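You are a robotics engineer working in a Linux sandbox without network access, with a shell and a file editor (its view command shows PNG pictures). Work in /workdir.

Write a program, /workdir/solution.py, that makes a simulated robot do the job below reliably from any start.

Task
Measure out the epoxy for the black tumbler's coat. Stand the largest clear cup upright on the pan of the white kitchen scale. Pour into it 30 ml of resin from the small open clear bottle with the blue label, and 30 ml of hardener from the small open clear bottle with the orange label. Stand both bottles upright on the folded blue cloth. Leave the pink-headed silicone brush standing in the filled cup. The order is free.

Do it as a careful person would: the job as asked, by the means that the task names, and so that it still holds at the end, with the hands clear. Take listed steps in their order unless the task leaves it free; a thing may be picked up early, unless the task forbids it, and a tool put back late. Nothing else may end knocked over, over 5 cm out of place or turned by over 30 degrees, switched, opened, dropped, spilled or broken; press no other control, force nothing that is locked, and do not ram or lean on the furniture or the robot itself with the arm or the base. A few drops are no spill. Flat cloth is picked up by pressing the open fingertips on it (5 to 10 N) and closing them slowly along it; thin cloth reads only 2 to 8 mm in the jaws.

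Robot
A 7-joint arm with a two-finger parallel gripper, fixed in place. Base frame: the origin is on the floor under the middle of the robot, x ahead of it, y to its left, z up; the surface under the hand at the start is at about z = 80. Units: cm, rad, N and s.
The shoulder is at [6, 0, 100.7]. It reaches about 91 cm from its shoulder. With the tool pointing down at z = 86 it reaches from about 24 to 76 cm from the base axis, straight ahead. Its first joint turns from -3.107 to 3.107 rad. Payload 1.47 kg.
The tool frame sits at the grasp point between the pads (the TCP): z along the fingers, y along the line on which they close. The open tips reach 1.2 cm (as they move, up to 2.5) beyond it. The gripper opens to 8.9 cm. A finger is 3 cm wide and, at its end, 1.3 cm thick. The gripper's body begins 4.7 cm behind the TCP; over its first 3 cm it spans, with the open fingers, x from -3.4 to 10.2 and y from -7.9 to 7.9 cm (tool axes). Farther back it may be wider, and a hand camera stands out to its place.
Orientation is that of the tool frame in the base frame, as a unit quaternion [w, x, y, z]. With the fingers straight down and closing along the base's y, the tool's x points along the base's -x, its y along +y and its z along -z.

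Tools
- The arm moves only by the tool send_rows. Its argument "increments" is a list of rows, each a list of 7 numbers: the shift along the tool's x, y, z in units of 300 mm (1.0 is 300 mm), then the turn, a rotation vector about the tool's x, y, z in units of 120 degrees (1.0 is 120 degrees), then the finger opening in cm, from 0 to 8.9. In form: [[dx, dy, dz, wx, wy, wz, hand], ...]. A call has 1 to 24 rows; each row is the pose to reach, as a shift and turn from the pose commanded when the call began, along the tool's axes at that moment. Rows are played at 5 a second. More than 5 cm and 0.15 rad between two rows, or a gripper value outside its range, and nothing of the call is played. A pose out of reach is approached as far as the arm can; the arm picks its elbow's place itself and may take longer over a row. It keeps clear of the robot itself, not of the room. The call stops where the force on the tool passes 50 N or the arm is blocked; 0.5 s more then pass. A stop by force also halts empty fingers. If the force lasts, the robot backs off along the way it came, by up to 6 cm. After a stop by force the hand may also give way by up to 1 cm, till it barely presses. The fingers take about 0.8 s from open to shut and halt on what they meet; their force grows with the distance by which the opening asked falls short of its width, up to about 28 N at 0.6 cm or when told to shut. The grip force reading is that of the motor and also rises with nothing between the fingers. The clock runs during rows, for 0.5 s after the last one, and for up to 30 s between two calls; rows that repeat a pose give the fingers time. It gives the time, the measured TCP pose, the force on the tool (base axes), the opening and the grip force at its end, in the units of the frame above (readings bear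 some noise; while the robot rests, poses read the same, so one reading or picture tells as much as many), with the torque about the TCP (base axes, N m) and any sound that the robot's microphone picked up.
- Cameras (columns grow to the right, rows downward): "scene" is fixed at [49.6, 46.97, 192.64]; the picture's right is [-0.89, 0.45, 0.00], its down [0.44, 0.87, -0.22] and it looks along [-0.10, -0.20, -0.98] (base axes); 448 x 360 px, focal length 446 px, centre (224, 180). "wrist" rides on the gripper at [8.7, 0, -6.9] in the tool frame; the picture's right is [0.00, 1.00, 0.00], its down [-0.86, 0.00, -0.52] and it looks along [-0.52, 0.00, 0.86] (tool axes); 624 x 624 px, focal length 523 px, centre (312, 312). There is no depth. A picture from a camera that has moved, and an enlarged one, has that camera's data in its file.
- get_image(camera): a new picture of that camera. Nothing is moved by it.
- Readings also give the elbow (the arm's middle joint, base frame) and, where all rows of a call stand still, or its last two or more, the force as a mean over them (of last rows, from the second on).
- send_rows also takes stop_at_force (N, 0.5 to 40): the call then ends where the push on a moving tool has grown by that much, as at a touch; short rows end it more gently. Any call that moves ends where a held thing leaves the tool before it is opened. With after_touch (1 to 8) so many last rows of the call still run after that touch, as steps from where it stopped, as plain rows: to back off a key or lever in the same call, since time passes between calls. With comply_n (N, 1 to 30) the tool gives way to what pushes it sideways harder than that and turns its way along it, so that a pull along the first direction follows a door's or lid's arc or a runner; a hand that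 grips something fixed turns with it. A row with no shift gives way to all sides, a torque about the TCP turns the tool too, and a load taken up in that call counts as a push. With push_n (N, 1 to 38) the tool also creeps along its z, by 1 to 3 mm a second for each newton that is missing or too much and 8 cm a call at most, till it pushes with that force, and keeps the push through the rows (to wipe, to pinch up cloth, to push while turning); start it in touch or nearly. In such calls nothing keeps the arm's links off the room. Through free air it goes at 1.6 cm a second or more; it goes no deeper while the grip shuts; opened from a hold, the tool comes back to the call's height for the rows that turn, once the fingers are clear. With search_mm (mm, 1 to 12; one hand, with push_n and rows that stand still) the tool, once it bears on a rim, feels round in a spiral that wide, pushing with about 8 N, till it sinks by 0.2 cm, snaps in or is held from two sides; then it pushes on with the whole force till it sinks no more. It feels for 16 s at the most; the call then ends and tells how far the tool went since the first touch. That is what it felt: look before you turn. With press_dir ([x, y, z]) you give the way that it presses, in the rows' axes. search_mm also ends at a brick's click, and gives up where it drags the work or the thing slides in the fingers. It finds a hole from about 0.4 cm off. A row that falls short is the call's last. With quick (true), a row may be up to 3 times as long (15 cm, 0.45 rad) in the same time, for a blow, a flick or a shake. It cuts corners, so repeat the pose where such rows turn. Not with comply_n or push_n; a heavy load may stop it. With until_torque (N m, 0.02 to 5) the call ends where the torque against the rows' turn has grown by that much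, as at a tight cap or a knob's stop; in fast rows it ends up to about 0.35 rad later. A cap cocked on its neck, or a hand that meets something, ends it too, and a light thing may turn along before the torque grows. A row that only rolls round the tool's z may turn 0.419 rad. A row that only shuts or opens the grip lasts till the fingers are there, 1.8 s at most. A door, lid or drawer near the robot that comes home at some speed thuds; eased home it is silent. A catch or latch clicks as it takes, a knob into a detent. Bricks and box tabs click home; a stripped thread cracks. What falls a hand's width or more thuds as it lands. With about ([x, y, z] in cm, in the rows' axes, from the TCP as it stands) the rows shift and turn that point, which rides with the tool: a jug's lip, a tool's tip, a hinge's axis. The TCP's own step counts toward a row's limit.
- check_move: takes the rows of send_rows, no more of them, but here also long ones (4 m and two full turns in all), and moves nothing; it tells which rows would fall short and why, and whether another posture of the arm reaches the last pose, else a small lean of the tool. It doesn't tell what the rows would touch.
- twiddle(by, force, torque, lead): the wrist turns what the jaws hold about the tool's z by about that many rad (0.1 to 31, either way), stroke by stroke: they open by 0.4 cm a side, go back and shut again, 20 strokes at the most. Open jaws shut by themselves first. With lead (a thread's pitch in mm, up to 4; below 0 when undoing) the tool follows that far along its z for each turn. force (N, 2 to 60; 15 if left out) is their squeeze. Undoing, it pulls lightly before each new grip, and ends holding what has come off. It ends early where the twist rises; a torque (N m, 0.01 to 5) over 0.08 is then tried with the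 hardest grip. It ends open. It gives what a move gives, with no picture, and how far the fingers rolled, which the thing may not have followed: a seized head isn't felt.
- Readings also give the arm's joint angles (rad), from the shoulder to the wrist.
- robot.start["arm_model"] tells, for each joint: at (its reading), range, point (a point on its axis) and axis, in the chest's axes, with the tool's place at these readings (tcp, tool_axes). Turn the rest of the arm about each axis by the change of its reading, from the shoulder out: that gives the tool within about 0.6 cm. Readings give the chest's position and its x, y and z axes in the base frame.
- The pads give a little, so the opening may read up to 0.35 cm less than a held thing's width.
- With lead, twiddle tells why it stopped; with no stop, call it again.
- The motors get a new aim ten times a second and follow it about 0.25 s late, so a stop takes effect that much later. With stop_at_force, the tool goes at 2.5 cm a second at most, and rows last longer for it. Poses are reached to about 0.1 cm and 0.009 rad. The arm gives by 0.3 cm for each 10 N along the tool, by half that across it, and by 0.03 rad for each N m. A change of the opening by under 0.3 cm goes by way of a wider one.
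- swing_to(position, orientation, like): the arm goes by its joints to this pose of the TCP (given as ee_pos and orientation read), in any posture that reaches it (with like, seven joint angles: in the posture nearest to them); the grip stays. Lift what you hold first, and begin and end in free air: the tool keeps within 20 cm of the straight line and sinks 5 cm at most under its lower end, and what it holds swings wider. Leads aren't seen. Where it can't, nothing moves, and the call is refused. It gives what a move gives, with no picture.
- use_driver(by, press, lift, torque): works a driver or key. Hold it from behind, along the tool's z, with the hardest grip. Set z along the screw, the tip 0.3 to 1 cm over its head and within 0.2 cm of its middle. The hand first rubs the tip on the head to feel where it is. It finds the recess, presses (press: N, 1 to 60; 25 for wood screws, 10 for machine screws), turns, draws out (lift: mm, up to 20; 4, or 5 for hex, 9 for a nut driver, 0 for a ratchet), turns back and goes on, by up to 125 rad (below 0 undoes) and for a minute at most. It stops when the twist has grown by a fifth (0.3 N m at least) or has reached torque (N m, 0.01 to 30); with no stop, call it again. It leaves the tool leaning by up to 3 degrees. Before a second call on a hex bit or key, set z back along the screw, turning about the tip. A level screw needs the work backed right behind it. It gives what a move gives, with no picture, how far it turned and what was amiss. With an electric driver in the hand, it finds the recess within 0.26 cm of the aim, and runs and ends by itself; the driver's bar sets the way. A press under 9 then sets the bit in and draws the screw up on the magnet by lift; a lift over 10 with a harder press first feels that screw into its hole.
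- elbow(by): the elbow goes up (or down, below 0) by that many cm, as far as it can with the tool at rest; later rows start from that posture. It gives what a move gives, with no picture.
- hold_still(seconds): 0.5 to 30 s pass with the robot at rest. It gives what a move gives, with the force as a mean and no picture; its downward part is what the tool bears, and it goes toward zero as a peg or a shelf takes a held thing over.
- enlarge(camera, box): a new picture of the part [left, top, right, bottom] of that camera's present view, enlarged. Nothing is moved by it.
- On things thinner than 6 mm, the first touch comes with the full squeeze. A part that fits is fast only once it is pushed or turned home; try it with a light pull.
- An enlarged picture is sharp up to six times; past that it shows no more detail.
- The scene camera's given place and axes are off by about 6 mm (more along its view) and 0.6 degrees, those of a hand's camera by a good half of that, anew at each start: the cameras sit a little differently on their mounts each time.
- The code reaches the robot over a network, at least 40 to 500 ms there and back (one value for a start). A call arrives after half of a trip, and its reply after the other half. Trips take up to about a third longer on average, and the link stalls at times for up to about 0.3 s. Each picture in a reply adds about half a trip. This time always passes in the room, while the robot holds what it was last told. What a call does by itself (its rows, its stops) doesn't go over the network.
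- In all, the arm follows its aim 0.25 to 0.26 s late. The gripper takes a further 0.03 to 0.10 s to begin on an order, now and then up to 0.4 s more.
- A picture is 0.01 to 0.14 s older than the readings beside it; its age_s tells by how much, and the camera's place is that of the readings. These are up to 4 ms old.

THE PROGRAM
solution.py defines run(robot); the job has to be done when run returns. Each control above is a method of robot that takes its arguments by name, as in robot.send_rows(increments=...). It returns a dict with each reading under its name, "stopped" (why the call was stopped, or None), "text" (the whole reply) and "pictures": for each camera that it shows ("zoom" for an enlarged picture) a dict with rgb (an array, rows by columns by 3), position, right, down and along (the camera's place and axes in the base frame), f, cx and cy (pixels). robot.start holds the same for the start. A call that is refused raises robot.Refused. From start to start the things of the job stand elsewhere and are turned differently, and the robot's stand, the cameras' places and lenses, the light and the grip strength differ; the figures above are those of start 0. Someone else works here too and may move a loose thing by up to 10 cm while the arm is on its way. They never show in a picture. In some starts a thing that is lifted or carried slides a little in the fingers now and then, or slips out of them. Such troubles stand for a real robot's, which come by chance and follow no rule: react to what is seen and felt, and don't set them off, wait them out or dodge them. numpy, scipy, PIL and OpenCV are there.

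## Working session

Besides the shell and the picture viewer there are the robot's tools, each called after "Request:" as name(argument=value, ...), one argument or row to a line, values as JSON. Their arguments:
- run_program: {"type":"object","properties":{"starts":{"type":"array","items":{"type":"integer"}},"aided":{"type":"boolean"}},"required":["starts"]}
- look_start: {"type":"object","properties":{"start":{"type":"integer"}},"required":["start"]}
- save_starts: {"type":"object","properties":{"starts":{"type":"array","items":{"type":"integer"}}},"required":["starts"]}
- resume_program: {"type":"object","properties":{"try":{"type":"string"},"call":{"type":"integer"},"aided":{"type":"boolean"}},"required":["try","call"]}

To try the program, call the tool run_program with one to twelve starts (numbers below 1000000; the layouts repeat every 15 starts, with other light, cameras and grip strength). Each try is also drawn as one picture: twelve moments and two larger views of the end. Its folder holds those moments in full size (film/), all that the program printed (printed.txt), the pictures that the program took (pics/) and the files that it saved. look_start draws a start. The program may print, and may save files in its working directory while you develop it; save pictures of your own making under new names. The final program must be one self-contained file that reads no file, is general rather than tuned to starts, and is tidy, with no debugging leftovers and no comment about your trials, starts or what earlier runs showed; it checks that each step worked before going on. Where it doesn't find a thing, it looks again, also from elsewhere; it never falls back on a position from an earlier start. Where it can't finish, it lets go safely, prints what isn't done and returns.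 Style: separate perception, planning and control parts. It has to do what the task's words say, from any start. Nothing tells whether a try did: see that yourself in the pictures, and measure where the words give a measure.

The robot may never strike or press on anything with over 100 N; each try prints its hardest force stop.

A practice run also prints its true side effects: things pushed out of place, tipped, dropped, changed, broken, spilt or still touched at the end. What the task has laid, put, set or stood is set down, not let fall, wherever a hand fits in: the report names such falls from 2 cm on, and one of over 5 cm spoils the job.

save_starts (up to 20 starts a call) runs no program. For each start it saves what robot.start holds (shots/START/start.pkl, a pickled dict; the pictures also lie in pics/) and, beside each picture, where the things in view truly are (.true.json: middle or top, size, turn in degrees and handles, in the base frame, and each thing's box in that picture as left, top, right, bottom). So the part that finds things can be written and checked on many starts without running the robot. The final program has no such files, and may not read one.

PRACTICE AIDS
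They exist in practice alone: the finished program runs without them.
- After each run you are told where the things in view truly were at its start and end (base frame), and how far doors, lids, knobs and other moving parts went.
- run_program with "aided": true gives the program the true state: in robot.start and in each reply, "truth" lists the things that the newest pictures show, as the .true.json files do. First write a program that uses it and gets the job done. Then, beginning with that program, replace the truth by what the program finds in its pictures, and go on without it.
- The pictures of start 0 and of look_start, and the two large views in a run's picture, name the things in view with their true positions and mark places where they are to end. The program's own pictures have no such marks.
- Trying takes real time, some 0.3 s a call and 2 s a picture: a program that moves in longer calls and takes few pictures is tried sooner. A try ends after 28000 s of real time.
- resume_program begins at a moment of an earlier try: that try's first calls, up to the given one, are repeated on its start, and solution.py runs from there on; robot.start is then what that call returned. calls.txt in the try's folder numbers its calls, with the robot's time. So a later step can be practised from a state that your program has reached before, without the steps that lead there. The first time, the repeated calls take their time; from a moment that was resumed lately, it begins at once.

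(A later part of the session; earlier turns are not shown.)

```bash
cd /workdir; cat dev/src/0_head.py dev/src/1_perception.py
```

```text
"""Measure 30 ml each of resin and hardener into the large cup on the kitchen scale.

The file has four parts: perception (pictures to places and readings), planning (places to
poses and paths), control (poses to robot calls) and the job, which ties them together.
Lengths are in cm and angles in rad; places are in the base frame unless a name says otherwise.
"""
from collections import namedtuple
from functools import lru_cache, partial
from itertools import product

import cv2
import numpy as np
from scipy.optimize import least_squares
from scipy.spatial.transform import Rotation

LABELS = {'resin': 'blue', 'hardener': 'orange'}
THINGS = ('scale', 'cloth', 'cup', 'resin', 'hardener', 'brush')

# Sizes of the things. Heights are counted from the surface that a thing stands on.
TABLE_Z = 80.0
PAN_Z = TABLE_Z + 1.8
BUTTON_Z = PAN_Z + 0.1
CLOTH_Z = TABLE_Z + 2.0
CupShape = namedtuple('CupShape', 'height rim floor')
LARGE_CUP = CupShape(9.0, 4.13, 3.25)
SMALL_CUP = CupShape(6.6, 3.02, 2.35)
CUP_FLOOR = 0.4
LYING_TILT, LYING_AXIS = np.radians(85), 3.8  # a large cup on its side: the tilt and mean height of its axis
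BOTTLE_HEIGHT, BOTTLE_RADIUS, SHOULDER_HEIGHT, LIP_RADIUS = 13.8, 2.6, 11.2, 1.17
RING_HEIGHT, RING_INNER, RING_OUTER = 12.2, 1.12, 1.45
RING_EDGES = (0.14, 0.06, 0.30)  # over RING_HEIGHT: the outer edge, and the two ends of the hole
BRUSH_LENGTH, BRUSH_AXIS, HEAD_LENGTH, HEAD_WIDTH = 15.5, 0.5, 3.6, 1.9
CLOTH_SIDE = 15.5
SCALE_SIZE, SCALE_OFFSET = (17.0, 22.0), 1.8
DISPLAY_SIZE, BUTTON_RADIUS, BUTTON_OFFSET, PAN_OFFSET = (6.0, 2.4), 0.9, 5.5, 10.5

UP = np.array([0.0, 0.0, 1.0])
deg = np.radians

Pose = namedtuple('Pose', 'p R')


def level(angle):
    """The horizontal unit vector with this heading."""
    return np.array([np.cos(angle), np.sin(angle), 0.0])


def heading_of(vector):
    return float(np.arctan2(vector[1], vector[0]))


def at_height(place, z):
    return np.array([place[0], place[1], z], float)


def apart(a, b):
    """The horizontal distance between two places."""
    return float(np.hypot(a[0] - b[0], a[1] - b[1]))


def turn(vector):
    return Rotation.from_rotvec(vector).as_matrix()


def turn_between(a, b):
    """The rotation vector, in the axes of a, that takes the orientation a to b."""
    return Rotation.from_matrix(a.T @ b).as_rotvec()


# ======================================================================================
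# Perception
# ======================================================================================

Sighting = namedtuple('Sighting', 'place heading score lying', defaults=[False])
# How a thing sits in the hand: a point of it in the tool frame, and the hand's pitch that has it as it stood.
Hold = namedtuple('Hold', 'point pitch')


def remounted(eye, axes, mount):
    """A camera's place and axes after a shift and a turn on its mount, both in its own axes."""
    return eye + mount[:3] @ axes, turn(mount[3:]).T @ axes


class View:
    """A picture with its camera. Its layers are log ratios, which hardly depend on the light."""

    def __init__(self, picture, mount=np.zeros(6)):
        axes = np.array([picture[k] for k in ('right', 'down', 'along')], float)
        self.eye, self.axes = remounted(np.array(picture['position'], float), axes, mount)
        self.focal = float(picture['f'])
        self.centre = np.array([picture['cx'], picture['cy']], float) - 0.5
        log = np.log(np.asarray(picture['rgb'], np.float32) + 8)
        light = log.mean(2)
        red, green, blue = np.moveaxis(log - np.median(log[light >= np.percentile(light, 60)], 0), 2, 0)
        self.grey = (red + green + blue) / 3
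        self.colours = {'blue': blue - red,
                        'orange': 1.6 * np.minimum(red - green, green - blue + 0.1),
                        'pink': np.minimum(red - green, 2.5 * (blue - green)),
                        'green': green - (red + blue) / 2}
        self.lit = cv2.erode((self.grey > -0.75).astype(np.float32), np.ones((7, 7)))

    def project(self, points):
        local = (np.asarray(points, float) - self.eye) @ self.axes.T
        return self.centre + self.focal * local[..., :2] / np.maximum(local[..., 2:], 1e-3)

    def on_plane(self, pixel, z):
        ray = np.append((np.asarray(pixel, float) - self.centre) / self.focal, 1) @ self.axes
        return self.eye + ray * (z - self.eye[2]) / min(ray[2], -1e-3)

    def sample(self, layer, points, outside=np.nan):
        """The layer's values where a two-dimensional array of points is seen."""
        pixels = np.clip(self.project(points), -9, 9999).astype(np.float32)
        return cv2.remap(layer, pixels[..., 0], pixels[..., 1], cv2.INTER_LINEAR, borderValue=float(outside))

    def aim(self, z):
        """The point of the plane z that the picture's middle shows."""
        return self.on_plane(self.centre, z)


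def flat_grid(centre, half, resolution, heading=np.pi / 2):
    """Points of a level patch as seen from above, with the heading pointing to its top."""
    xs, ys = (np.arange(-round(h * resolution), round(h * resolution) + 1) / resolution
              for h in np.broadcast_to(half, 2))
    return centre + xs[None, :, None] * level(heading - np.pi / 2) - ys[:, None, None] * level(heading)


def polar_grid(centre, radii, count=48):
    angles = np.arange(count) * 2 * np.pi / count
    return centre + np.stack([np.cos(angles), np.sin(angles), 0 * angles], 1)[:, None] * radii[None, :, None]


def ring_kernel(inner, outer, resolution, reach):
    x, y = flat_grid(np.zeros(3), reach, resolution)[..., :2].transpose(2, 0, 1)
    radius = np.hypot(x, y)
    kernel = np.clip(np.minimum(radius - inner if inner else 9, outer - radius) * resolution + 0.5, 0, 1)
    return (kernel / kernel.sum()).astype(np.float32), np.arctan2(y, x)


def peaks(score, least, spacing, count=6):
    """The (row, column) of the highest local maxima."""
    size = 2 * int(spacing) + 1
    rows, columns = np.nonzero((score >= cv2.dilate(score, np.ones((size, size)))) & (score > least))
    order = np.argsort(-score[rows, columns])[:count]
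    return list(zip(rows[order], columns[order]))


def fit_circle(points, guess):
    """Centre, radius and the distances of the points from the circle; strays have little say."""
    def misses(x):
        return np.hypot(*(points[:, :2] - x[:2]).T) - x[2]
    fit = least_squares(misses, [guess[0], guess[1], np.median(misses([guess[0], guess[1], 0]))],
                        loss='cauchy', f_scale=0.04)
    return at_height(fit.x, guess[2]), fit.x[2], np.abs(fit.fun)


def blobs(mask, grid, resolution):
    """The points of each connected patch of a mask, with its area."""
    count, labels, stats, _ = cv2.connectedComponentsWithStats(mask.astype(np.uint8))
    return [(grid[labels == k], stats[k, cv2.CC_STAT_AREA] / resolution ** 2)
            for k in range(1, count) if stats[k, cv2.CC_STAT_AREA] > 2 * resolution ** 2]


def bounding_box(points):
    """Middle, length, width and heading of the length of the smallest rectangle round level points."""
    middle, (a, b), angle = cv2.minAreaRect(points[:, :2].astype(np.float32))
    return at_height(middle, points[0, 2]), max(a, b), min(a, b), deg(angle) + (np.pi / 2 if b > a else 0)


def find_bottles(view, colour, floor, around, half):
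    """Upright bottles, found by the neck ring that has their label's colour."""
    resolution, layer = 8, view.colours[colour]
    grid = flat_grid(at_height(around, floor + RING_HEIGHT), half, resolution)
    patch = np.clip(view.sample(layer, grid, 0), 0, 0.9)
    band, inside, outside = (cv2.filter2D(patch, -1, ring_kernel(a, b, resolution, 2.2)[0])
                             for a, b in ((RING_INNER, RING_OUTER), (0, 0.9), (1.7, 2.1)))
    found = []
    for peak in peaks(band - (inside + outside) / 2, 0.1, resolution):
        centre, radii = grid[peak], np.arange(0.75, 1.9, 0.025)
        for _ in range(2):
            rays = polar_grid(centre, radii)
            profile = np.nan_to_num(view.sample(layer, rays))
            rise = profile - np.maximum(profile[:, :4].mean(1), profile[:, -4:].mean(1))[:, None]
            seen = (rise.max(1) > 0.15) & (profile.max(1) > 0.35)
            if seen.mean() < 0.45:
                break
            weight = np.maximum(rise - 0.4 * rise.max(1, keepdims=True), 0)[seen][..., None]
            centre, radius, misses = fit_circle((rays[seen] * weight).sum(1) / weight.sum(1), centre)
        else:
            share = np.sum(misses < 0.08) / len(seen)
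            if share > 0.42 and abs(radius - (RING_INNER + RING_OUTER) / 2) < 0.13:
                found.append(Sighting(at_height(centre, floor), 0.0, share))
    return found


def circle_score(view, grid, radius, resolution):
    """For each grid point, the share of a circle round it along which the picture has an edge."""
    patch = cv2.GaussianBlur(view.sample(view.grey, grid, 0), (0, 0), 0.8)
    valid = cv2.erode(view.sample(view.lit, grid, 0), np.ones((5, 5)))
    gx, gy = (cv2.Sobel(patch, -1, *order) / 8 for order in ((1, 0), (0, 1)))
    weight = valid / (gx * gx + gy * gy + 0.005 ** 2)
    kernel, angle = ring_kernel(radius - 0.17, radius + 0.17, resolution, radius + 0.4)
    return (cv2.filter2D((gx * gx - gy * gy) * weight, -1, kernel * np.cos(2 * angle).astype(np.float32))
            - cv2.filter2D(2 * gx * gy * weight, -1, kernel * np.sin(2 * angle).astype(np.float32)))


def circle_edges(view, centre, radius, reach):
    """Points across a circle, ray by ray, and how sharply the picture bends at each."""
    rays = polar_grid(centre, radius + np.arange(-reach - 0.12, reach + 0.13, 0.02), 288)
    profile, lit = (cv2.blur(view.sample(layer, rays, 0), (3, 8))[::8] for layer in (view.grey, view.lit))
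    bend = np.abs(profile[:, 6:-6] - (profile[:, :-12] + profile[:, 12:]) / 2)
    bend *= np.minimum(lit[:, :-12], lit[:, 12:]) > 0.99
    return rays[::8, 6:-6], bend


def circle_share(view, centre, radius):
    """The share of a circle along which its edge stands out from what is near it."""
    _, edge = circle_edges(view, centre, radius, 0.9)
    middle = edge.shape[1] // 2
    on = edge[:, middle - 5:middle + 6].max(1)
    off = np.percentile(np.delete(edge, np.s_[middle - 14:middle + 15], 1), 80, axis=1)
    return float(np.mean(on > np.maximum(2.2 * off, 0.006)))


def find_cups(view, shape, floor, around, half, empty=True):
    """Upright clear cups of one size, found by the circles of the rim and, if empty, the floor."""
    resolution = 8
    grid = flat_grid(at_height(around, floor + shape.height), half, resolution)
    rim = circle_score(view, grid, shape.rim, resolution)
    base = circle_score(view, grid - UP * (shape.height - CUP_FLOOR), shape.floor, resolution)
    score = 0.7 * rim + 0.3 * cv2.dilate(base, np.ones((3, 3)))
    found = []
    for peak in peaks(np.where(rim > 0.15, score, 0).astype(np.float32), 0.17, 2 * resolution):
        rays, edge = circle_edges(view, grid[peak], shape.rim, 0.25)
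        points = rays[np.arange(len(rays)), edge.argmax(1)][edge.max(1) > 0.006]
        if len(points) < len(rays) / 2:
            continue
        centre, radius, _ = fit_circle(points, grid[peak])
        top = circle_share(view, centre, radius)
        bottom = circle_share(view, at_height(centre, floor + CUP_FLOOR), shape.floor) if empty else top - 0.25
        if abs(radius - shape.rim) < 0.22 and top > 0.5 and bottom > 0.35:
            found.append(Sighting(at_height(centre, floor), 0.0, (2 * top + bottom) / 3))
    return found


def cup_frame(cup):
    """The middle of the large cup's foot, and the turn that took it from upright to how it is."""
    if not cup.lying:
        return Pose(cup.place, np.eye(3))
    R = turn(level(cup.heading + np.pi / 2) * LYING_TILT)
    return Pose(cup.place + LYING_AXIS * UP - R[:, 2] * LARGE_CUP.height / 2, R)


def edge_directions(view, blur):
    """Two layers that hold the direction of the picture's edges as a doubled angle, whatever their strength."""
    gx, gy = (cv2.Sobel(cv2.GaussianBlur(view.grey, (0, 0), 1.2), -1, *order) / 8 for order in ((1, 0), (0, 1)))
    weight = view.lit / (gx * gx + gy * gy + 0.006 ** 2)
    return [cv2.GaussianBlur(layer * weight, (0, 0), blur) for layer in (gy * gy - gx * gx, -2 * gx * gy)]


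def lying_score(view, edges, places, heading):
    """For each place, how well the edges run along the rim, foot and both sides of a cup lying there."""
    foot, R = cup_frame(Sighting(places[:, None], heading, 0.0, True))
    side = np.cross(R[:, 2], foot - view.eye)
    side /= np.linalg.norm(side, axis=2, keepdims=True)
    top = np.cross(side, R[:, 2])

    def wall(share, angle):
        radius = LARGE_CUP.floor + 0.05 + share * (LARGE_CUP.rim - LARGE_CUP.floor)
        return foot + share * LARGE_CUP.height * R[:, 2] + radius * (np.cos(angle) * side + np.sin(angle) * top)

    def match(points):
        stroke = np.diff(view.project(points), axis=1)
        double = 2 * np.arctan2(stroke[..., 1], stroke[..., 0])
        first, second = (view.sample(layer, (points[:, 1:] + points[:, :-1]) / 2, 0) for layer in edges)
        return np.mean(first * np.cos(double) + second * np.sin(double), axis=1)

    around, along = np.linspace(0, 2 * np.pi, 19)[:, None], np.linspace(0, 1, 7)[:, None]
    parts = [match(wall(*part)) for part in ((1, around), (along, 0), (along, np.pi), (0, around))]
    return (np.mean(parts, 0) + np.min(parts[:3], 0)) / 2


def find_lying_cups(view, floor, around, half):
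    """The large cup on its side: the place under its middle, and the heading of its mouth."""
    dots_per_cm = view.focal / np.linalg.norm(around - view.eye)
    grid, headings = flat_grid(at_height(around, floor), min(half, 18), 1.5), deg(np.arange(0, 360, 12))
    edges = edge_directions(view, 0.3 * dots_per_cm)
    scores = np.array([lying_score(view, edges, grid.reshape(-1, 3), each) for each in headings], np.float32)
    scores = scores.reshape(-1, *grid.shape[:2])
    found = []
    for peak in peaks(scores.max(0), 0.08, 2, 4):
        cup = Sighting(grid[peak], headings[scores.argmax(0)[peak]], 0.0, True)
        for step, pace in ((0.25, 3), (0.06, 1)):
            edges = edge_directions(view, max(0.6 * step * dots_per_cm, 1))
            places = flat_grid(cup.place, 4 * step, 1 / step).reshape(-1, 3)
            for heading in cup.heading + deg(pace * np.arange(-3, 4)):
                fits = lying_score(view, edges, places, heading)
                if fits.max() > cup.score:
                    cup = Sighting(places[fits.argmax()], heading, fits.max(), True)
        found.append(cup)
    return [cup for cup in found if cup.score > 0.0]


def within(points, middle, heading, size):
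    """Which of the points lie in a level rectangle of this width and length."""
    offsets = (points - middle) @ np.column_stack([level(heading - np.pi / 2), level(heading)])
    return np.all(np.abs(offsets) < np.asarray(size) / 2, axis=-1)


def cloth_pieces(view, around, half):
    """The points and areas of what is in sight of the blue cloth, which things before it may cut up; largest first."""
    resolution = 4
    grid = flat_grid(at_height(around, CLOTH_Z), half, resolution)
    mask = (view.sample(view.colours['blue'], grid, 0) > 0.6).astype(np.uint8)
    pieces = blobs(cv2.morphologyEx(mask, cv2.MORPH_OPEN, np.ones((5, 5))), grid, resolution)
    pieces.sort(key=lambda piece: -piece[1])
    return pieces if pieces and pieces[0][1] > 45 else []


def find_cloths(view, around, half):
    """The folded cloth; the score is the share of it that the parts in sight span."""
    pieces = cloth_pieces(view, around, half)
    near = [points for points, area in pieces if area > 8 and apart(points.mean(0), pieces[0][0].mean(0)) < 13]
    for points in (np.vstack(near), near[0]) if near else ():
        middle, length, _, heading = bounding_box(points)
        if length < CLOTH_SIDE + 3:
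            span = cv2.contourArea(cv2.convexHull(points[:, :2].astype(np.float32)))
            return [Sighting(middle, heading, span / CLOTH_SIDE ** 2)]
    return []


def shows_cloth_moved(view, cloth):
    """Whether a good piece of the cloth is seen outside its known outline."""
    return any(area * np.mean(~within(points, cloth.place, cloth.heading, CLOTH_SIDE + 3)) > 15
               for points, area in cloth_pieces(view, cloth.place, 22)[:1])


def find_brushes(view, floor, around, half):
    """The lying brush: the place of its tip, and the heading from the handle to the tip."""
    resolution = 10
    grid = flat_grid(at_height(around, floor + BRUSH_AXIS + 0.2), half, resolution)
    found = []
    for points, area in blobs(view.sample(view.colours['pink'], grid, 0) > 0.3, grid, resolution):
        middle, length, width, axis = bounding_box(points)
        if abs(length - HEAD_LENGTH) > 0.8 or not 0.9 < width < HEAD_WIDTH + 0.6 or area < 0.7 * length * width:
            continue
        trials = []
        for heading in np.add.outer([axis, axis + np.pi], deg(np.arange(-9, 9.1, 0.5))).ravel():
            strip = flat_grid(at_height(middle, floor + BRUSH_AXIS) - 7.5 * level(heading), (1, 5), 10, heading)
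            across = np.nan_to_num(view.sample(view.grey, strip))
            ridge = across[:, 8:13].mean(1) - (across[:, 3:6].min(1) + across[:, 15:18].min(1)) / 2
            trials.append((float(np.clip(ridge, -0.3, 0.3).mean()), heading))
        score, heading = max(trials)
        if score > 0.06:
            found.append(Sighting(at_height(middle + level(heading) * HEAD_LENGTH / 2, floor), heading, score))
    return found


def display_greenness(view, button, heading):
    """How much greener the display would be than its frame, if the scale had this heading."""
    display = at_height(button, PAN_Z) - BUTTON_OFFSET * level(heading - np.pi / 2)
    half = np.array(DISPLAY_SIZE) / 2
    inner, outer = (view.sample(view.colours['green'], flat_grid(display, size, 8, heading), 0).mean()
                    for size in (half, half + 0.5))
    return (inner - outer) / (1 - np.prod(half) / np.prod(half + 0.5))


def find_scales(view, around, half):
    """The scale: the middle of its pan, and the heading from the display to the pan."""
    resolution = 6
    grid = flat_grid(at_height(around, BUTTON_Z), half, resolution)
    patch = np.clip(view.sample(view.grey, grid, -1), -1, 0.3)
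    disc, halo = (cv2.filter2D(patch, -1, ring_kernel(a, b, resolution, 1.7)[0]) for a, b in ((0, 0.85), (1.1, 1.5)))
    found = []
    for peak in peaks(halo - disc, 0.3, resolution, 10):
        rays = polar_grid(grid[peak], np.arange(0.6, 1.3, 0.02))
        slope = np.diff(cv2.blur(np.nan_to_num(view.sample(view.grey, rays)), (5, 1)), axis=1)
        button, radius, misses = fit_circle(rays[np.arange(len(rays)), slope.argmax(1)], grid[peak])
        if abs(radius - BUTTON_RADIUS) > 0.15 or np.mean(misses < 0.1) < 0.7:
            continue
        greenness = partial(display_greenness, view, button)
        heading = max(deg(np.arange(0, 360, 5)), key=greenness)
        heading = max(heading + deg(np.arange(-4, 4.1, 0.5)), key=greenness)
        pan = button - BUTTON_OFFSET * level(heading - np.pi / 2) + PAN_OFFSET * level(heading)
        scale = Sighting(at_height(pan, PAN_Z), heading, 0.0)
        likeness = display_text(view, scale)[1] if 0.02 < greenness(heading) < 0.15 else 0.0
        if likeness > 0.55:
            found.append(scale._replace(score=likeness))
    return found


def button_of(scale):
    return at_height(display_of(scale) + BUTTON_OFFSET * level(scale.heading - np.pi / 2), BUTTON_Z)


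def display_of(scale):
    return scale.place - PAN_OFFSET * level(scale.heading)


def fit_mount(looks):
    """The camera's error on its mount, from (view, scale) pairs that should all show the scale in one place."""
    def misses(x):
        rows = [x[:3] / 0.25, x[3:6] / deg(0.35)]
        for view, scale in looks:
            eye, axes = remounted(view.eye, view.axes, x[:6])
            marks = np.array([button_of(scale), display_of(scale)])
            rays = (marks - view.eye) @ view.axes.T @ axes
            button, display = eye + rays * (marks[:, 2:] - eye[2]) / rays[:, 2:]
            rows += [(button[:2] - x[6:8]) / 0.025, [np.cross(level(x[8]), button - display)[2] / 0.04]]
        return np.concatenate(rows)
    scale = looks[0][1]
    fit = least_squares(misses, [0, 0, 0, 0, 0, 0, *button_of(scale)[:2], scale.heading - np.pi / 2])
    return fit.x[:6] if np.abs(fit.fun[6:]).max() < 5 else None
```

```bash
cd /workdir; cat dev/src/2_reading.py dev/src/3_planning.py
```

```text
# The display's type face: 22 rows of 16 dots, in a cell of 1.2 by 1.65 cm.
GLYPHS = {
    '0': '000007e01ff03ff83c7c3c3c783c783e783e781e781e781e781e783e783e783c3c3c3c7c3ff81ff00fe00000',
    '1': '000003e00fe01fe03fe039e021e001e001e001e001e001e001e001e001e001e001e001e03ffe3ffe3ffe0000',
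    '2': '000007e01ff83ffc3e3c7c3e381e003e003c007c00f801f003e007c00f801f003e003c007ffe7ffe7ffe0000',
    '3': '000007e01ff83ffc7c7c783c383c003c003c01f803f003f003fc003c001e001e781e7c3e7ffc3ffc1ff00180',
    '4': '000000f800f801f803f803f807f80f780e781e783c7838787878707cffffffff7fff00780078007800380000',
    '5': '00003ffc3ffc3ffc3c003c003c003c003ff03ffc3ffc7c3e001e001e001e001e781e7c3e3ffc1ff80ff00000',
    '6': '000003e00ff81ffc3e3c3c1c3c00780078407bf87ffc7f7c7c3e781e781e781e3c1e3c3e1ffc1ffc07f00080',
    '7': '00007ffe7ffe7ffe003e003c0038007800f000f001e001e003c003c007c0078007800f800f800f000f000000',
    '8': '000007f01ffc3ffc3c3e3c1e3c1e3c1e3e3c1ffc0ff81ffc3e3e3c1e781f781f7c1f7c1e3e7e1ffc0ff80000',
    '9': '00000fe01ff03ff87c7c783c783e781e781e783e7c3e3ffe3ffe0fde001e001c183c7c7c3ff81ff00fe00000',
    'g': '0f8e1ffe3ffe3c3e7c1e781e781e781e781e781e781e7c1e3e3e3ffe1fde031e001e181e3c3e3ffc1ff803e0',
}
DOT, GLYPH_PITCH, TEXT_RESOLUTION, TEXT_HALF = 0.075, 1.22, 20, np.array([2.8, 1.1])


def without_shading(patch):
    return patch - cv2.GaussianBlur(patch, (0, 0), 0.25 * TEXT_RESOLUTION)


@lru_cache(maxsize=None)
def text_template(grams):
    """The display's text for this weight, dark on light, with its shading removed."""
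    digits = str(grams)
    size = 0.927 if len(digits) > 2 else 1.0
    left = -(len(digits) + 0.62) * GLYPH_PITCH / 2
    cells = [(digit, left + k * GLYPH_PITCH, -0.24) for k, digit in enumerate(digits)]
    cells.append(('g', left + (len(digits) + 0.5) * GLYPH_PITCH, 0.18))
    x, y = flat_grid(np.zeros(3), TEXT_HALF, TEXT_RESOLUTION)[..., :2].astype(np.float32).transpose(2, 0, 1)
    ink = np.zeros_like(x)
    for glyph, across, down in cells:
        dots = np.unpackbits(np.frombuffer(bytes.fromhex(GLYPHS[glyph]), np.uint8)).reshape(22, 16)
        ink += cv2.remap(dots.astype(np.float32), (x / size - across) / DOT + 7.5,
                         (-y / size - down) / DOT + 10.5, cv2.INTER_LINEAR)
    return without_shading(-cv2.GaussianBlur(ink, (0, 0), 0.9))


def display_text(view, scale):
    """The weight whose text is most like the display's, that likeness, and its lead over similar texts."""
    grid = flat_grid(display_of(scale), TEXT_HALF + 0.8, TEXT_RESOLUTION, scale.heading)
    patch = without_shading(cv2.GaussianBlur(view.sample(view.grey, grid, 0), (0, 0), 0.6))
    limit = np.percentile(np.abs(patch), 96)
    patch = np.clip(patch, -limit, limit)
    matches = [cv2.minMaxLoc(cv2.matchTemplate(patch, text_template(grams), cv2.TM_CCOEFF_NORMED))[1::2]
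               for grams in range(200)]
    best, *rivals = sorted(range(200), key=lambda grams: -matches[grams][0])[:12]
    likeness, (column, row) = matches[best]
    template = text_template(best)
    text = patch[row:row + template.shape[0], column:column + template.shape[1]]
    gain = max(np.sum(text * template) / np.sum(template ** 2), 1e-6)
    differences = [template - text_template(rival) for rival in rivals]
    lead = min(1 + 2 * np.sum((text / gain - template) * each) / np.sum(each ** 2) for each in differences)
    return best, likeness, lead


def read_display(view, scale):
    """The grams that the scale shows, or None where the text is not clear enough."""
    grams, likeness, lead = display_text(view, scale)
    return grams if likeness > 0.75 and lead > 0.35 else None


def slant_of(ring):
    """The pitch of a held bottle whose axis runs through the TCP and this middle of its neck ring."""
    return np.arctan2(-ring[2], ring[0])


def fit_ring(eye, rays):
    """Centre and pitch of the neck ring whose outline the rays graze, and the share of them that do."""
    def misses(x, pitch):
        axis = np.array([np.cos(pitch), 0, -np.sin(pitch)])
        offsets = [eye - edge for edge in x[:3] + np.outer(RING_EDGES, axis)]
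        outer, bottom, top = (np.linalg.norm(offset - rays * (offset @ axis / (rays @ axis))[:, None], axis=1)
                              for offset in offsets)
        return np.maximum(outer - RING_OUTER, LIP_RADIUS - np.maximum(bottom, top))
    middle = rays.mean(0)
    guess = eye + middle * RING_OUTER / np.percentile(np.linalg.norm(rays - middle, axis=1), 75)
    rough = least_squares(lambda x: misses(x, slant_of(x)), guess, loss='soft_l1', f_scale=0.03).x
    fit = least_squares(lambda x: misses(x, x[3]) - x[4], [*rough, slant_of(rough), 0], loss='cauchy', f_scale=0.02)
    return fit.x[:3], fit.x[3], np.mean(np.abs(fit.fun) < 0.025)


def held_bottle(view, colour, hand):
    """How a bottle sits in the hand, or None. Its neck ring is a cone, so the ring's hole shifts as it tilts."""
    layer = cv2.GaussianBlur(view.colours[colour], (0, 0), 1.2)
    strongest = cv2.dilate(cv2.GaussianBlur(layer, (0, 0), 2), np.ones((21, 21)))
    mask = layer > np.maximum(0.45 * strongest, 0.2)
    _, labels, stats, _ = cv2.connectedComponentsWithStats(mask.astype(np.uint8))
    for k in np.nonzero(stats[1:, cv2.CC_STAT_AREA] > 3500)[0] + 1:
        outlines = cv2.findContours((labels == k).astype(np.uint8), cv2.RETR_LIST, cv2.CHAIN_APPROX_NONE)[0]
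        pixels = np.vstack(outlines)[::4, 0]
        pixels = pixels[np.all((pixels > 1) & (pixels < np.array(labels.shape[::-1]) - 2), 1)]
        if len(pixels) > 120:
            rays = np.column_stack([(pixels - view.centre) / view.focal, np.ones(len(pixels))]) @ view.axes
            centre, pitch, share = fit_ring((view.eye - hand.p) @ hand.R, rays @ hand.R)
            if share > 0.7 and 0 < centre[0] < 7 and abs(centre[1]) < 0.9 and abs(pitch - slant_of(centre)) < deg(11):
                return Hold(centre * [1, 0, 1], pitch)
    return None


def held_head(view, hand):
    """The rear end of a held brush's head in the tool frame, judged by its width, or None."""
    count, labels, stats, _ = cv2.connectedComponentsWithStats((view.colours['pink'] > 0.3).astype(np.uint8))
    if count < 2 or stats[1:, cv2.CC_STAT_AREA].max() < 1500:
        return None
    mask = labels == 1 + stats[1:, cv2.CC_STAT_AREA].argmax()
    rear = np.nonzero(mask.sum(1) > 15)[0].max()
    width = mask[max(0, rear - 70):rear].sum(1).max()
    pixel = np.array([np.nonzero(mask[rear])[0].mean(), rear])
    ray = np.append((pixel - view.centre) / view.focal, 1) @ view.axes
    head = (view.eye + ray * view.focal * HEAD_WIDTH / width - hand.p) @ hand.R
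    return head if abs(head[1]) < 2 and np.linalg.norm(head) < 14 else None


def shows_pink(view, place, radius):
    """Whether a piece of the brush's head is seen within a level circle."""
    spots = flat_grid(place, radius, 10)
    inside = np.linalg.norm(spots - place, axis=2) < radius
    return np.sum(inside & (view.sample(view.colours['pink'], spots, 0) > 0.15)) > 60


class World:
    """Where the things were last seen."""

    def __init__(self):
        self.things = {}
        self.lost = set()
        self.small_cups = []
        self.mount = np.zeros(6)
        self.scene_mount = np.zeros(6)

    def lies_on(self, name, place, margin=0.0):
        """Whether a place is on the scale or the cloth, at least the margin inside its outline."""
        if name not in self.things:
            return False
        middle, heading, _ = self.things[name]
        size = (CLOTH_SIDE, CLOTH_SIDE)
        if name == 'scale':
            middle, size = middle - SCALE_OFFSET * level(heading), SCALE_SIZE
        return bool(within(place, middle, heading, np.array(size) - 2 * margin))

    def floor_at(self, place):
        return PAN_Z if self.lies_on('scale', place) else CLOTH_Z if self.lies_on('cloth', place) else TABLE_Z

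    def sightings(self, view, name):
        around = view.aim(TABLE_Z + 6)
        half = min(35.0, 0.9 * np.linalg.norm(around - view.eye))
        if name == 'scale':
            return find_scales(view, around, half)
        if name == 'cloth':
            return find_cloths(view, around, half + 5)
        found = []
        for floor in (TABLE_Z, PAN_Z, CLOTH_Z):
            if name == 'cup':
                candidates = find_cups(view, LARGE_CUP, floor, around, half, empty=floor != PAN_Z)
            elif name == 'brush':
                candidates = find_brushes(view, floor, around, half)
            else:
                candidates = find_bottles(view, LABELS[name], floor, around, half)
            found += [one for one in candidates if self.floor_at(one.place) == floor]
        return found

    def believes(self, name, sighting):
        """A sighting far from a thing's last place counts only if it is the better one or the thing is lost."""
        known = self.things.get(name)
        return (known is None or name in self.lost or apart(sighting.place, known.place) < 15
                or sighting.score > known.score)

    def update(self, view, names):
        """Look for these things in a view; gives the names of those that it shows whole."""
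        seen = set()
        for name in names:
            believed = [one for one in self.sightings(view, name) if self.believes(name, one)]
            best = max(believed, key=lambda one: one.score, default=None)
            if best is None:
                continue
            if name != 'cloth' or best.score > 0.8:
                seen.add(name)
            if name in seen or name in self.lost:
                self.things[name] = best
        self.lost -= seen
        return seen

    def align_scene(self, view):
        """Shift the fixed camera so that it shows the cloth where the hand's camera does."""
        cloth = self.things['cloth']
        for seen in find_cloths(view, cloth.place, 22):
            if seen.score > 0.88 and apart(seen.place, cloth.place) < 3.5:
                self.scene_mount[:3] = view.axes @ (cloth.place - seen.place)

    def note_small_cups(self, view):
        for cup in find_cups(view, SMALL_CUP, TABLE_Z, view.aim(TABLE_Z + 6), 30):
            others = [self.things[name].place for name in ('cup', *LABELS) if name in self.things]
            if cup.score > 0.6 and all(apart(cup.place, other) > 5 for other in others):
                self.small_cups = [old for old in self.small_cups if apart(old, cup.place) > 4] + [cup.place]

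    def obstacles(self, but):
        """Upright cylinders (place, radius, top) round the tall things other than the named one."""
        found = [(place, SMALL_CUP.rim, TABLE_Z + SMALL_CUP.height) for place in self.small_cups]
        for name, (place, _, _) in self.things.items():
            if name == 'cup' and name != but:
                found.append((place, LARGE_CUP.rim, place[2] + LARGE_CUP.height))
            elif name in LABELS and name != but:
                found.append((place, BOTTLE_RADIUS, place[2] + SHOULDER_HEIGHT))
                found.append((place, RING_OUTER, place[2] + BOTTLE_HEIGHT))
        return found


# ======================================================================================
# Planning
# ======================================================================================

SHOULDER = np.array([6.0, 0.0, 0.0])
CRUISE_Z = TABLE_Z + 25.0
CAMERA_DOWN = deg(59)
BOTTLE_PITCH, BOTTLE_GRIP = deg(30), 7.5
BRUSH_PITCH, BRUSH_GRIP, BRUSH_LEAN = deg(72), 12.2, deg(28)
PAD_CORNER = np.array([-1.5, 0.0, 2.45])

# A way to take or leave a thing: the hand's pose there, the vector from it to where the hand
# waits, the opening of the fingers round the thing, and how awkward it is for the arm.
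Approach = namedtuple('Approach', 'pose back opening cost')


def bearing(place):
    return heading_of(place - SHOULDER)


def hand_turn(heading, pitch):
    """The fingers point along the heading and this far below the horizon, with the camera above."""
    z = level(heading) * np.cos(pitch) - UP * np.sin(pitch)
    x = level(heading) * np.sin(pitch) + UP * np.cos(pitch)
    return np.column_stack([x, np.cross(z, x), z])


def hand_heading(pose):
    return heading_of(np.cross(UP, pose.R[:, 1]))


def hand_pitch(pose):
    return float(np.arctan2(-pose.R[2, 2], pose.R[2, 0]))


def swerve_of(pose):
    """How far the hand's heading is turned from the arm's."""
    return (hand_heading(pose) - bearing(pose.p) + np.pi) % (2 * np.pi) - np.pi


def shifted(pose, vector):
    return Pose(pose.p + vector, pose.R)


def aloft(pose):
    return Pose(at_height(pose.p, max(pose.p[2], CRUISE_Z)), pose.R)


def line(start, end, step=3.5, swivel=0.12):
    """Poses along the straight line, no farther from each other than the step and the swivel."""
    vector = turn_between(start.R, end.R)
    count = int(np.ceil(max(np.linalg.norm(end.p - start.p) / step, np.linalg.norm(vector) / swivel, 1)))
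    return [Pose(start.p + (end.p - start.p) * share, start.R @ turn(vector * share))
            for share in np.arange(1, count + 1) / count]


def view_pose(target, z, swerve=0.0, pitch=CAMERA_DOWN):
    """A pose within easy reach from which the camera looks down on the target."""
    heading = bearing(target) + swerve
    place = target - 6.0 * level(heading)
    reach = np.clip(apart(place, SHOULDER), 41, 70)
    return Pose(at_height(SHOULDER + reach * level(bearing(place)), z), hand_turn(heading, pitch))


def search_poses():
    """Views of the workplace: first one sweep over it, then its sides, its near and its far part."""
    rounds = [((85, 57, 29, 1), 52, 54), ((-27, 110), 52, 54), ((95, 71, 43, 15, -13), 42, 59),
              ((-10, 15, 40, 65, 90), 64, 48)]
    return [[Pose(at_height(SHOULDER + reach * level(deg(angle)), TABLE_Z + 38), hand_turn(deg(angle), deg(pitch)))
             for angle in angles] for angles, reach, pitch in rounds]


def calibration_poses(scale):
    """Views of the scale's button from differently turned hands, near and far, in several parts of the picture."""
    poses = []
    for swerve, height, ahead, aside in ((-70, 24, 5, 0), (-35, 42, 12, 12), (0, 24, 6, 3), (35, 42, 12, -12),
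                                         (70, 24, 0, 0)):
        heading = bearing(scale.place) + deg(swerve)
        target = button_of(scale) - ahead * level(heading) + aside * level(heading + np.pi / 2)
        poses.append(view_pose(target, TABLE_Z + height, deg(swerve)))
    return poses


def box_points(xs, ys, zs):
    return np.array(list(product(*(np.linspace(a, b, int(np.ceil((b - a) / 2.2)) + 1) for a, b in (xs, ys, zs)))))


@lru_cache(maxsize=None)
def hand_points(opening):
    """Points in the tool frame that fill the fingers, the gripper's body and the wrist."""
    gap = opening / 2
    fingers = [box_points((-1.5, 1.5), ys, (-4.7, 2.4)) for ys in ((gap, gap + 1.4), (-gap - 1.4, -gap))]
    return np.vstack(fingers + [box_points((-3.4, 10.2), (-7.9, 7.9), (-7.7, -4.7)),
                                box_points((-7, 5), (-6, 6), (-19, -11)),
                                box_points((-9, -3), (-10, 10), (-28, -23))])


def room(points, obstacles):
    """The least distance from the points to the obstacles; below zero where they overlap."""
    least = np.inf
    for place, radius, top in obstacles:
        side, above = np.hypot(*(points[:, :2] - place[:2]).T) - radius, points[:, 2] - top
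        least = min(least, np.where((side > 0) & (above > 0), np.hypot(side, above), np.maximum(side, above)).min())
    return least


def ranked(approaches, obstacles):
    """The approaches with the best first: room round the hand counts most, then ease."""
    def cost(approach):
        points = hand_points(approach.opening) @ approach.pose.R.T + approach.pose.p
        gap = room(np.vstack([points + approach.back * share for share in (0, 0.33, 0.67, 1)]), obstacles)
        return approach.cost + max(0.0, 3.0 - gap) ** 2
    return sorted(approaches, key=cost)


def cup_grasps(cup):
    """Pinches of the cup's wall at the rim, with the pads leaning as the wall does."""
    for swerve, pitch, side in product(range(-80, 81, 20), (65, 50, 80), (1, -1)):
        heading = bearing(cup.place) + deg(swerve)
        place = cup.place + side * 3.9 * level(heading - np.pi / 2) - 0.5 * level(heading) + 8.6 * UP
        pose = Pose(place, turn(level(heading) * side * deg(5)) @ hand_turn(heading, deg(pitch)))
        yield Approach(pose, 7 * UP, 4.0, abs(swerve) / 50 + abs(pitch - 65) / 20)


def cup_landings(grasp, foot, pan):
    """Ways to stand the held cup, whose foot is given in the tool frame, on the pan."""
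    for swerve in range(-80, 81, 20):
        R = turn(UP * (bearing(pan) + deg(swerve) - hand_heading(grasp))) @ grasp.R
        yield Approach(Pose(pan - R @ foot, R), 7 * UP, 4.0, abs(deg(swerve) - swerve_of(grasp)) + abs(swerve) / 100)


def side_cost(swerve, side):
    """A nearly level hand is best turned well aside, where the wrist is not stretched, and stays on its side."""
    return abs(abs(swerve) - 50) / 30 + (2.5 if swerve * side < 0 else 0)


def bottle_grasps(bottle, scale):
    """Grasps round the bottle's body, if possible from the side away from the scale."""
    side = np.sign(bearing(scale.place) - bearing(bottle.place))
    for swerve in (*range(-90, -29, 10), *range(30, 91, 10)):
        R = hand_turn(bearing(bottle.place) + deg(swerve), BOTTLE_PITCH)
        yield Approach(Pose(bottle.place + BOTTLE_GRIP * UP, R), -9 * R[:, 2], 7.6, side_cost(swerve, side))


def bottle_point(hold, height, forward=0.0):
    """The point of a held bottle at this height over its foot and this far before its axis, in the tool frame."""
    return hold.point + np.array([forward, 0, height - RING_HEIGHT]) @ hand_turn(0, hold.pitch)


def bottle_landings(hold, cloth, side, taken):
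    """Ways to stand the held bottle on the cloth; the first bottle leaves the nearer places free."""
    spots = [(k, 4.9 if k % 2 else 3.8, 0.0) for k in range(8)] + [(k, 6.5, 4.0) for k in range(1, 8, 2)]
    for (k, distance, edgy), swerve in product(spots, (*range(-80, -29, 10), *range(30, 81, 10))):
        offset = distance * level(cloth.heading + k * np.pi / 4)
        spot = cloth.place + offset
        if all(apart(spot, other) > 2 * BOTTLE_RADIUS + 1.2 for other in taken):
            R = hand_turn(bearing(spot) + deg(swerve), hold.pitch)
            far = offset @ level(bearing(spot) + deg(70)) * (-1 if taken else 1)
            yield Approach(Pose(spot - R @ bottle_point(hold, 0), R), -9 * R[:, 2], 7.6,
                           side_cost(swerve, side) + edgy - far / 4)


def pour_headings(scale, side):
    """Headings for pouring, best first. Near the scale's own, the hand's camera sees the display through the cup."""
    def cost(heading):
        swerve = np.degrees(heading - bearing(scale.place))
        return (abs(np.degrees(abs(heading - scale.heading)) - 25) / 10 + max(0, 27 - abs(swerve)) / 4
                + (3 if swerve * side < 0 else 0))
    return sorted(bearing(scale.place) + deg([*range(-60, -19, 4), *range(20, 61, 4)]), key=cost)


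class Spout(namedtuple('Spout', 'hold cup heading')):
    """Poses of the hand that tilt a held bottle forward over the cup. Tilts are in degrees."""

    REST = 9

    def pose(self, tilt, closer=0.0):
        """The lip comes in over the cup as the bottle tilts."""
        before = np.interp(tilt, (0, 30, 50, 65, 75), (9.0, 6.0, 3.5, 2.0, 1.5)) - closer
        above = np.interp(tilt, (0, 30, 50, 65, 78, 90), (16.0, 11.5, 7.5, 5.0, 3.4, 2.6)) - closer / 2
        lip = self.cup - before * level(self.heading) + (LARGE_CUP.height + above) * UP
        R = hand_turn(self.heading, self.hold.pitch + deg(tilt))
        return Pose(lip - R @ bottle_point(self.hold, BOTTLE_HEIGHT, LIP_RADIUS), R)

    def tilt_of(self, hand):
        return np.degrees(hand_pitch(hand) - self.hold.pitch)

    def path(self, hand, tilt):
        start = self.tilt_of(hand)
        return [self.pose(each) for each in np.linspace(start, tilt, int(abs(tilt - start) / 5) + 2)[1:]]

    def pulse(self, tilt):
        """One short pour, which ends at rest where the camera sees the display through the cup's wall."""
        rest = tilt - self.REST
        return ([self.pose(tilt - less) for less in (6, 4, 2, *[0] * 11, 4)]
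                + [self.pose(rest, closer) for closer in (0, 0.5, *[1.0] * 7)])


def brush_grasp(brush):
    """A pinch of the handle with the pads' lowest corner on the surface; the hand comes from over the head."""
    R, ahead = hand_turn(brush.heading, BRUSH_PITCH), level(brush.heading)
    return Approach(Pose(brush.place - BRUSH_GRIP * ahead - R @ PAD_CORNER, R), 6 * UP + 3.5 * ahead, 3.4, 0.0)


def brush_route(hold, cup, heading):
    """The held brush's tip goes in over the rim and down to the cup's floor, while the brush rises to its lean."""
    poses = []
    for height, lean in ((LARGE_CUP.height + 2.5, BRUSH_LEAN + deg(22)), (5.5, BRUSH_LEAN + deg(8)),
                         (CUP_FLOOR + 1.8, BRUSH_LEAN), (CUP_FLOOR + 0.3, BRUSH_LEAN)):
        R = hand_turn(heading, hold.pitch + np.pi / 2 - lean)
        poses.append(Pose(cup + 1.9 * level(heading) + height * UP - R @ hold.point, R))
    return poses


class Dose:
    """Chooses the tilt, in degrees, of each short pour, and learns from the scale at which tilt the flow begins."""

    FLOW, DEGREES_PER_GRAM = 0.75, 0.15

    def __init__(self, grams):
        self.target, self.tare, self.poured = grams, None, 0
        self.onset, self.flowing = 84.0, False
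        self.unseen = 0.0  # grams that may be in the cup although the scale does not show them yet

    @property
    def missing(self):
        return self.target - self.poured

    @property
    def done(self):
        return self.missing < 0.7

    @property
    def portion(self):
        """The grams that the next pour is to give."""
        rest = self.missing - self.unseen
        return max(rest, 1.0) if rest <= 3.5 else min(12 if self.flowing else 7, 0.65 * rest)

    def excess(self, grams):
        """How far past the onset a pour must go to give these grams: the level sinks, and the lip acts as a weir."""
        return self.DEGREES_PER_GRAM * (self.poured + self.unseen + grams / 2) + (grams / self.FLOW) ** (2 / 3)

    def next_tilt(self):
        return self.onset + self.excess(self.portion)

    def learn(self, tilt, shown):
        """Take in the reading after a pour. The first low one may lag behind, and the one after it may count two
        pours, so neither tells of the onset."""
        grams = shown - self.tare - self.poured
        short = grams < 0.4 * self.portion
        if short == (self.unseen > 0):
            error = tilt - self.excess(max(grams, 0.3)) - self.onset
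            self.onset += min(error * (0.7 if self.flowing else 1), 1.5 if self.missing > 12 else 0.9)
        self.unseen = min(self.unseen + self.portion, self.missing) - grams if short else 0.0
        self.flowing = self.flowing or grams > 2
        self.poured += grams

    def distrust(self, degrees):
        """The bottle's tilt may be this much more than it is taken to be."""
        self.onset -= degrees
        self.flowing = False
```

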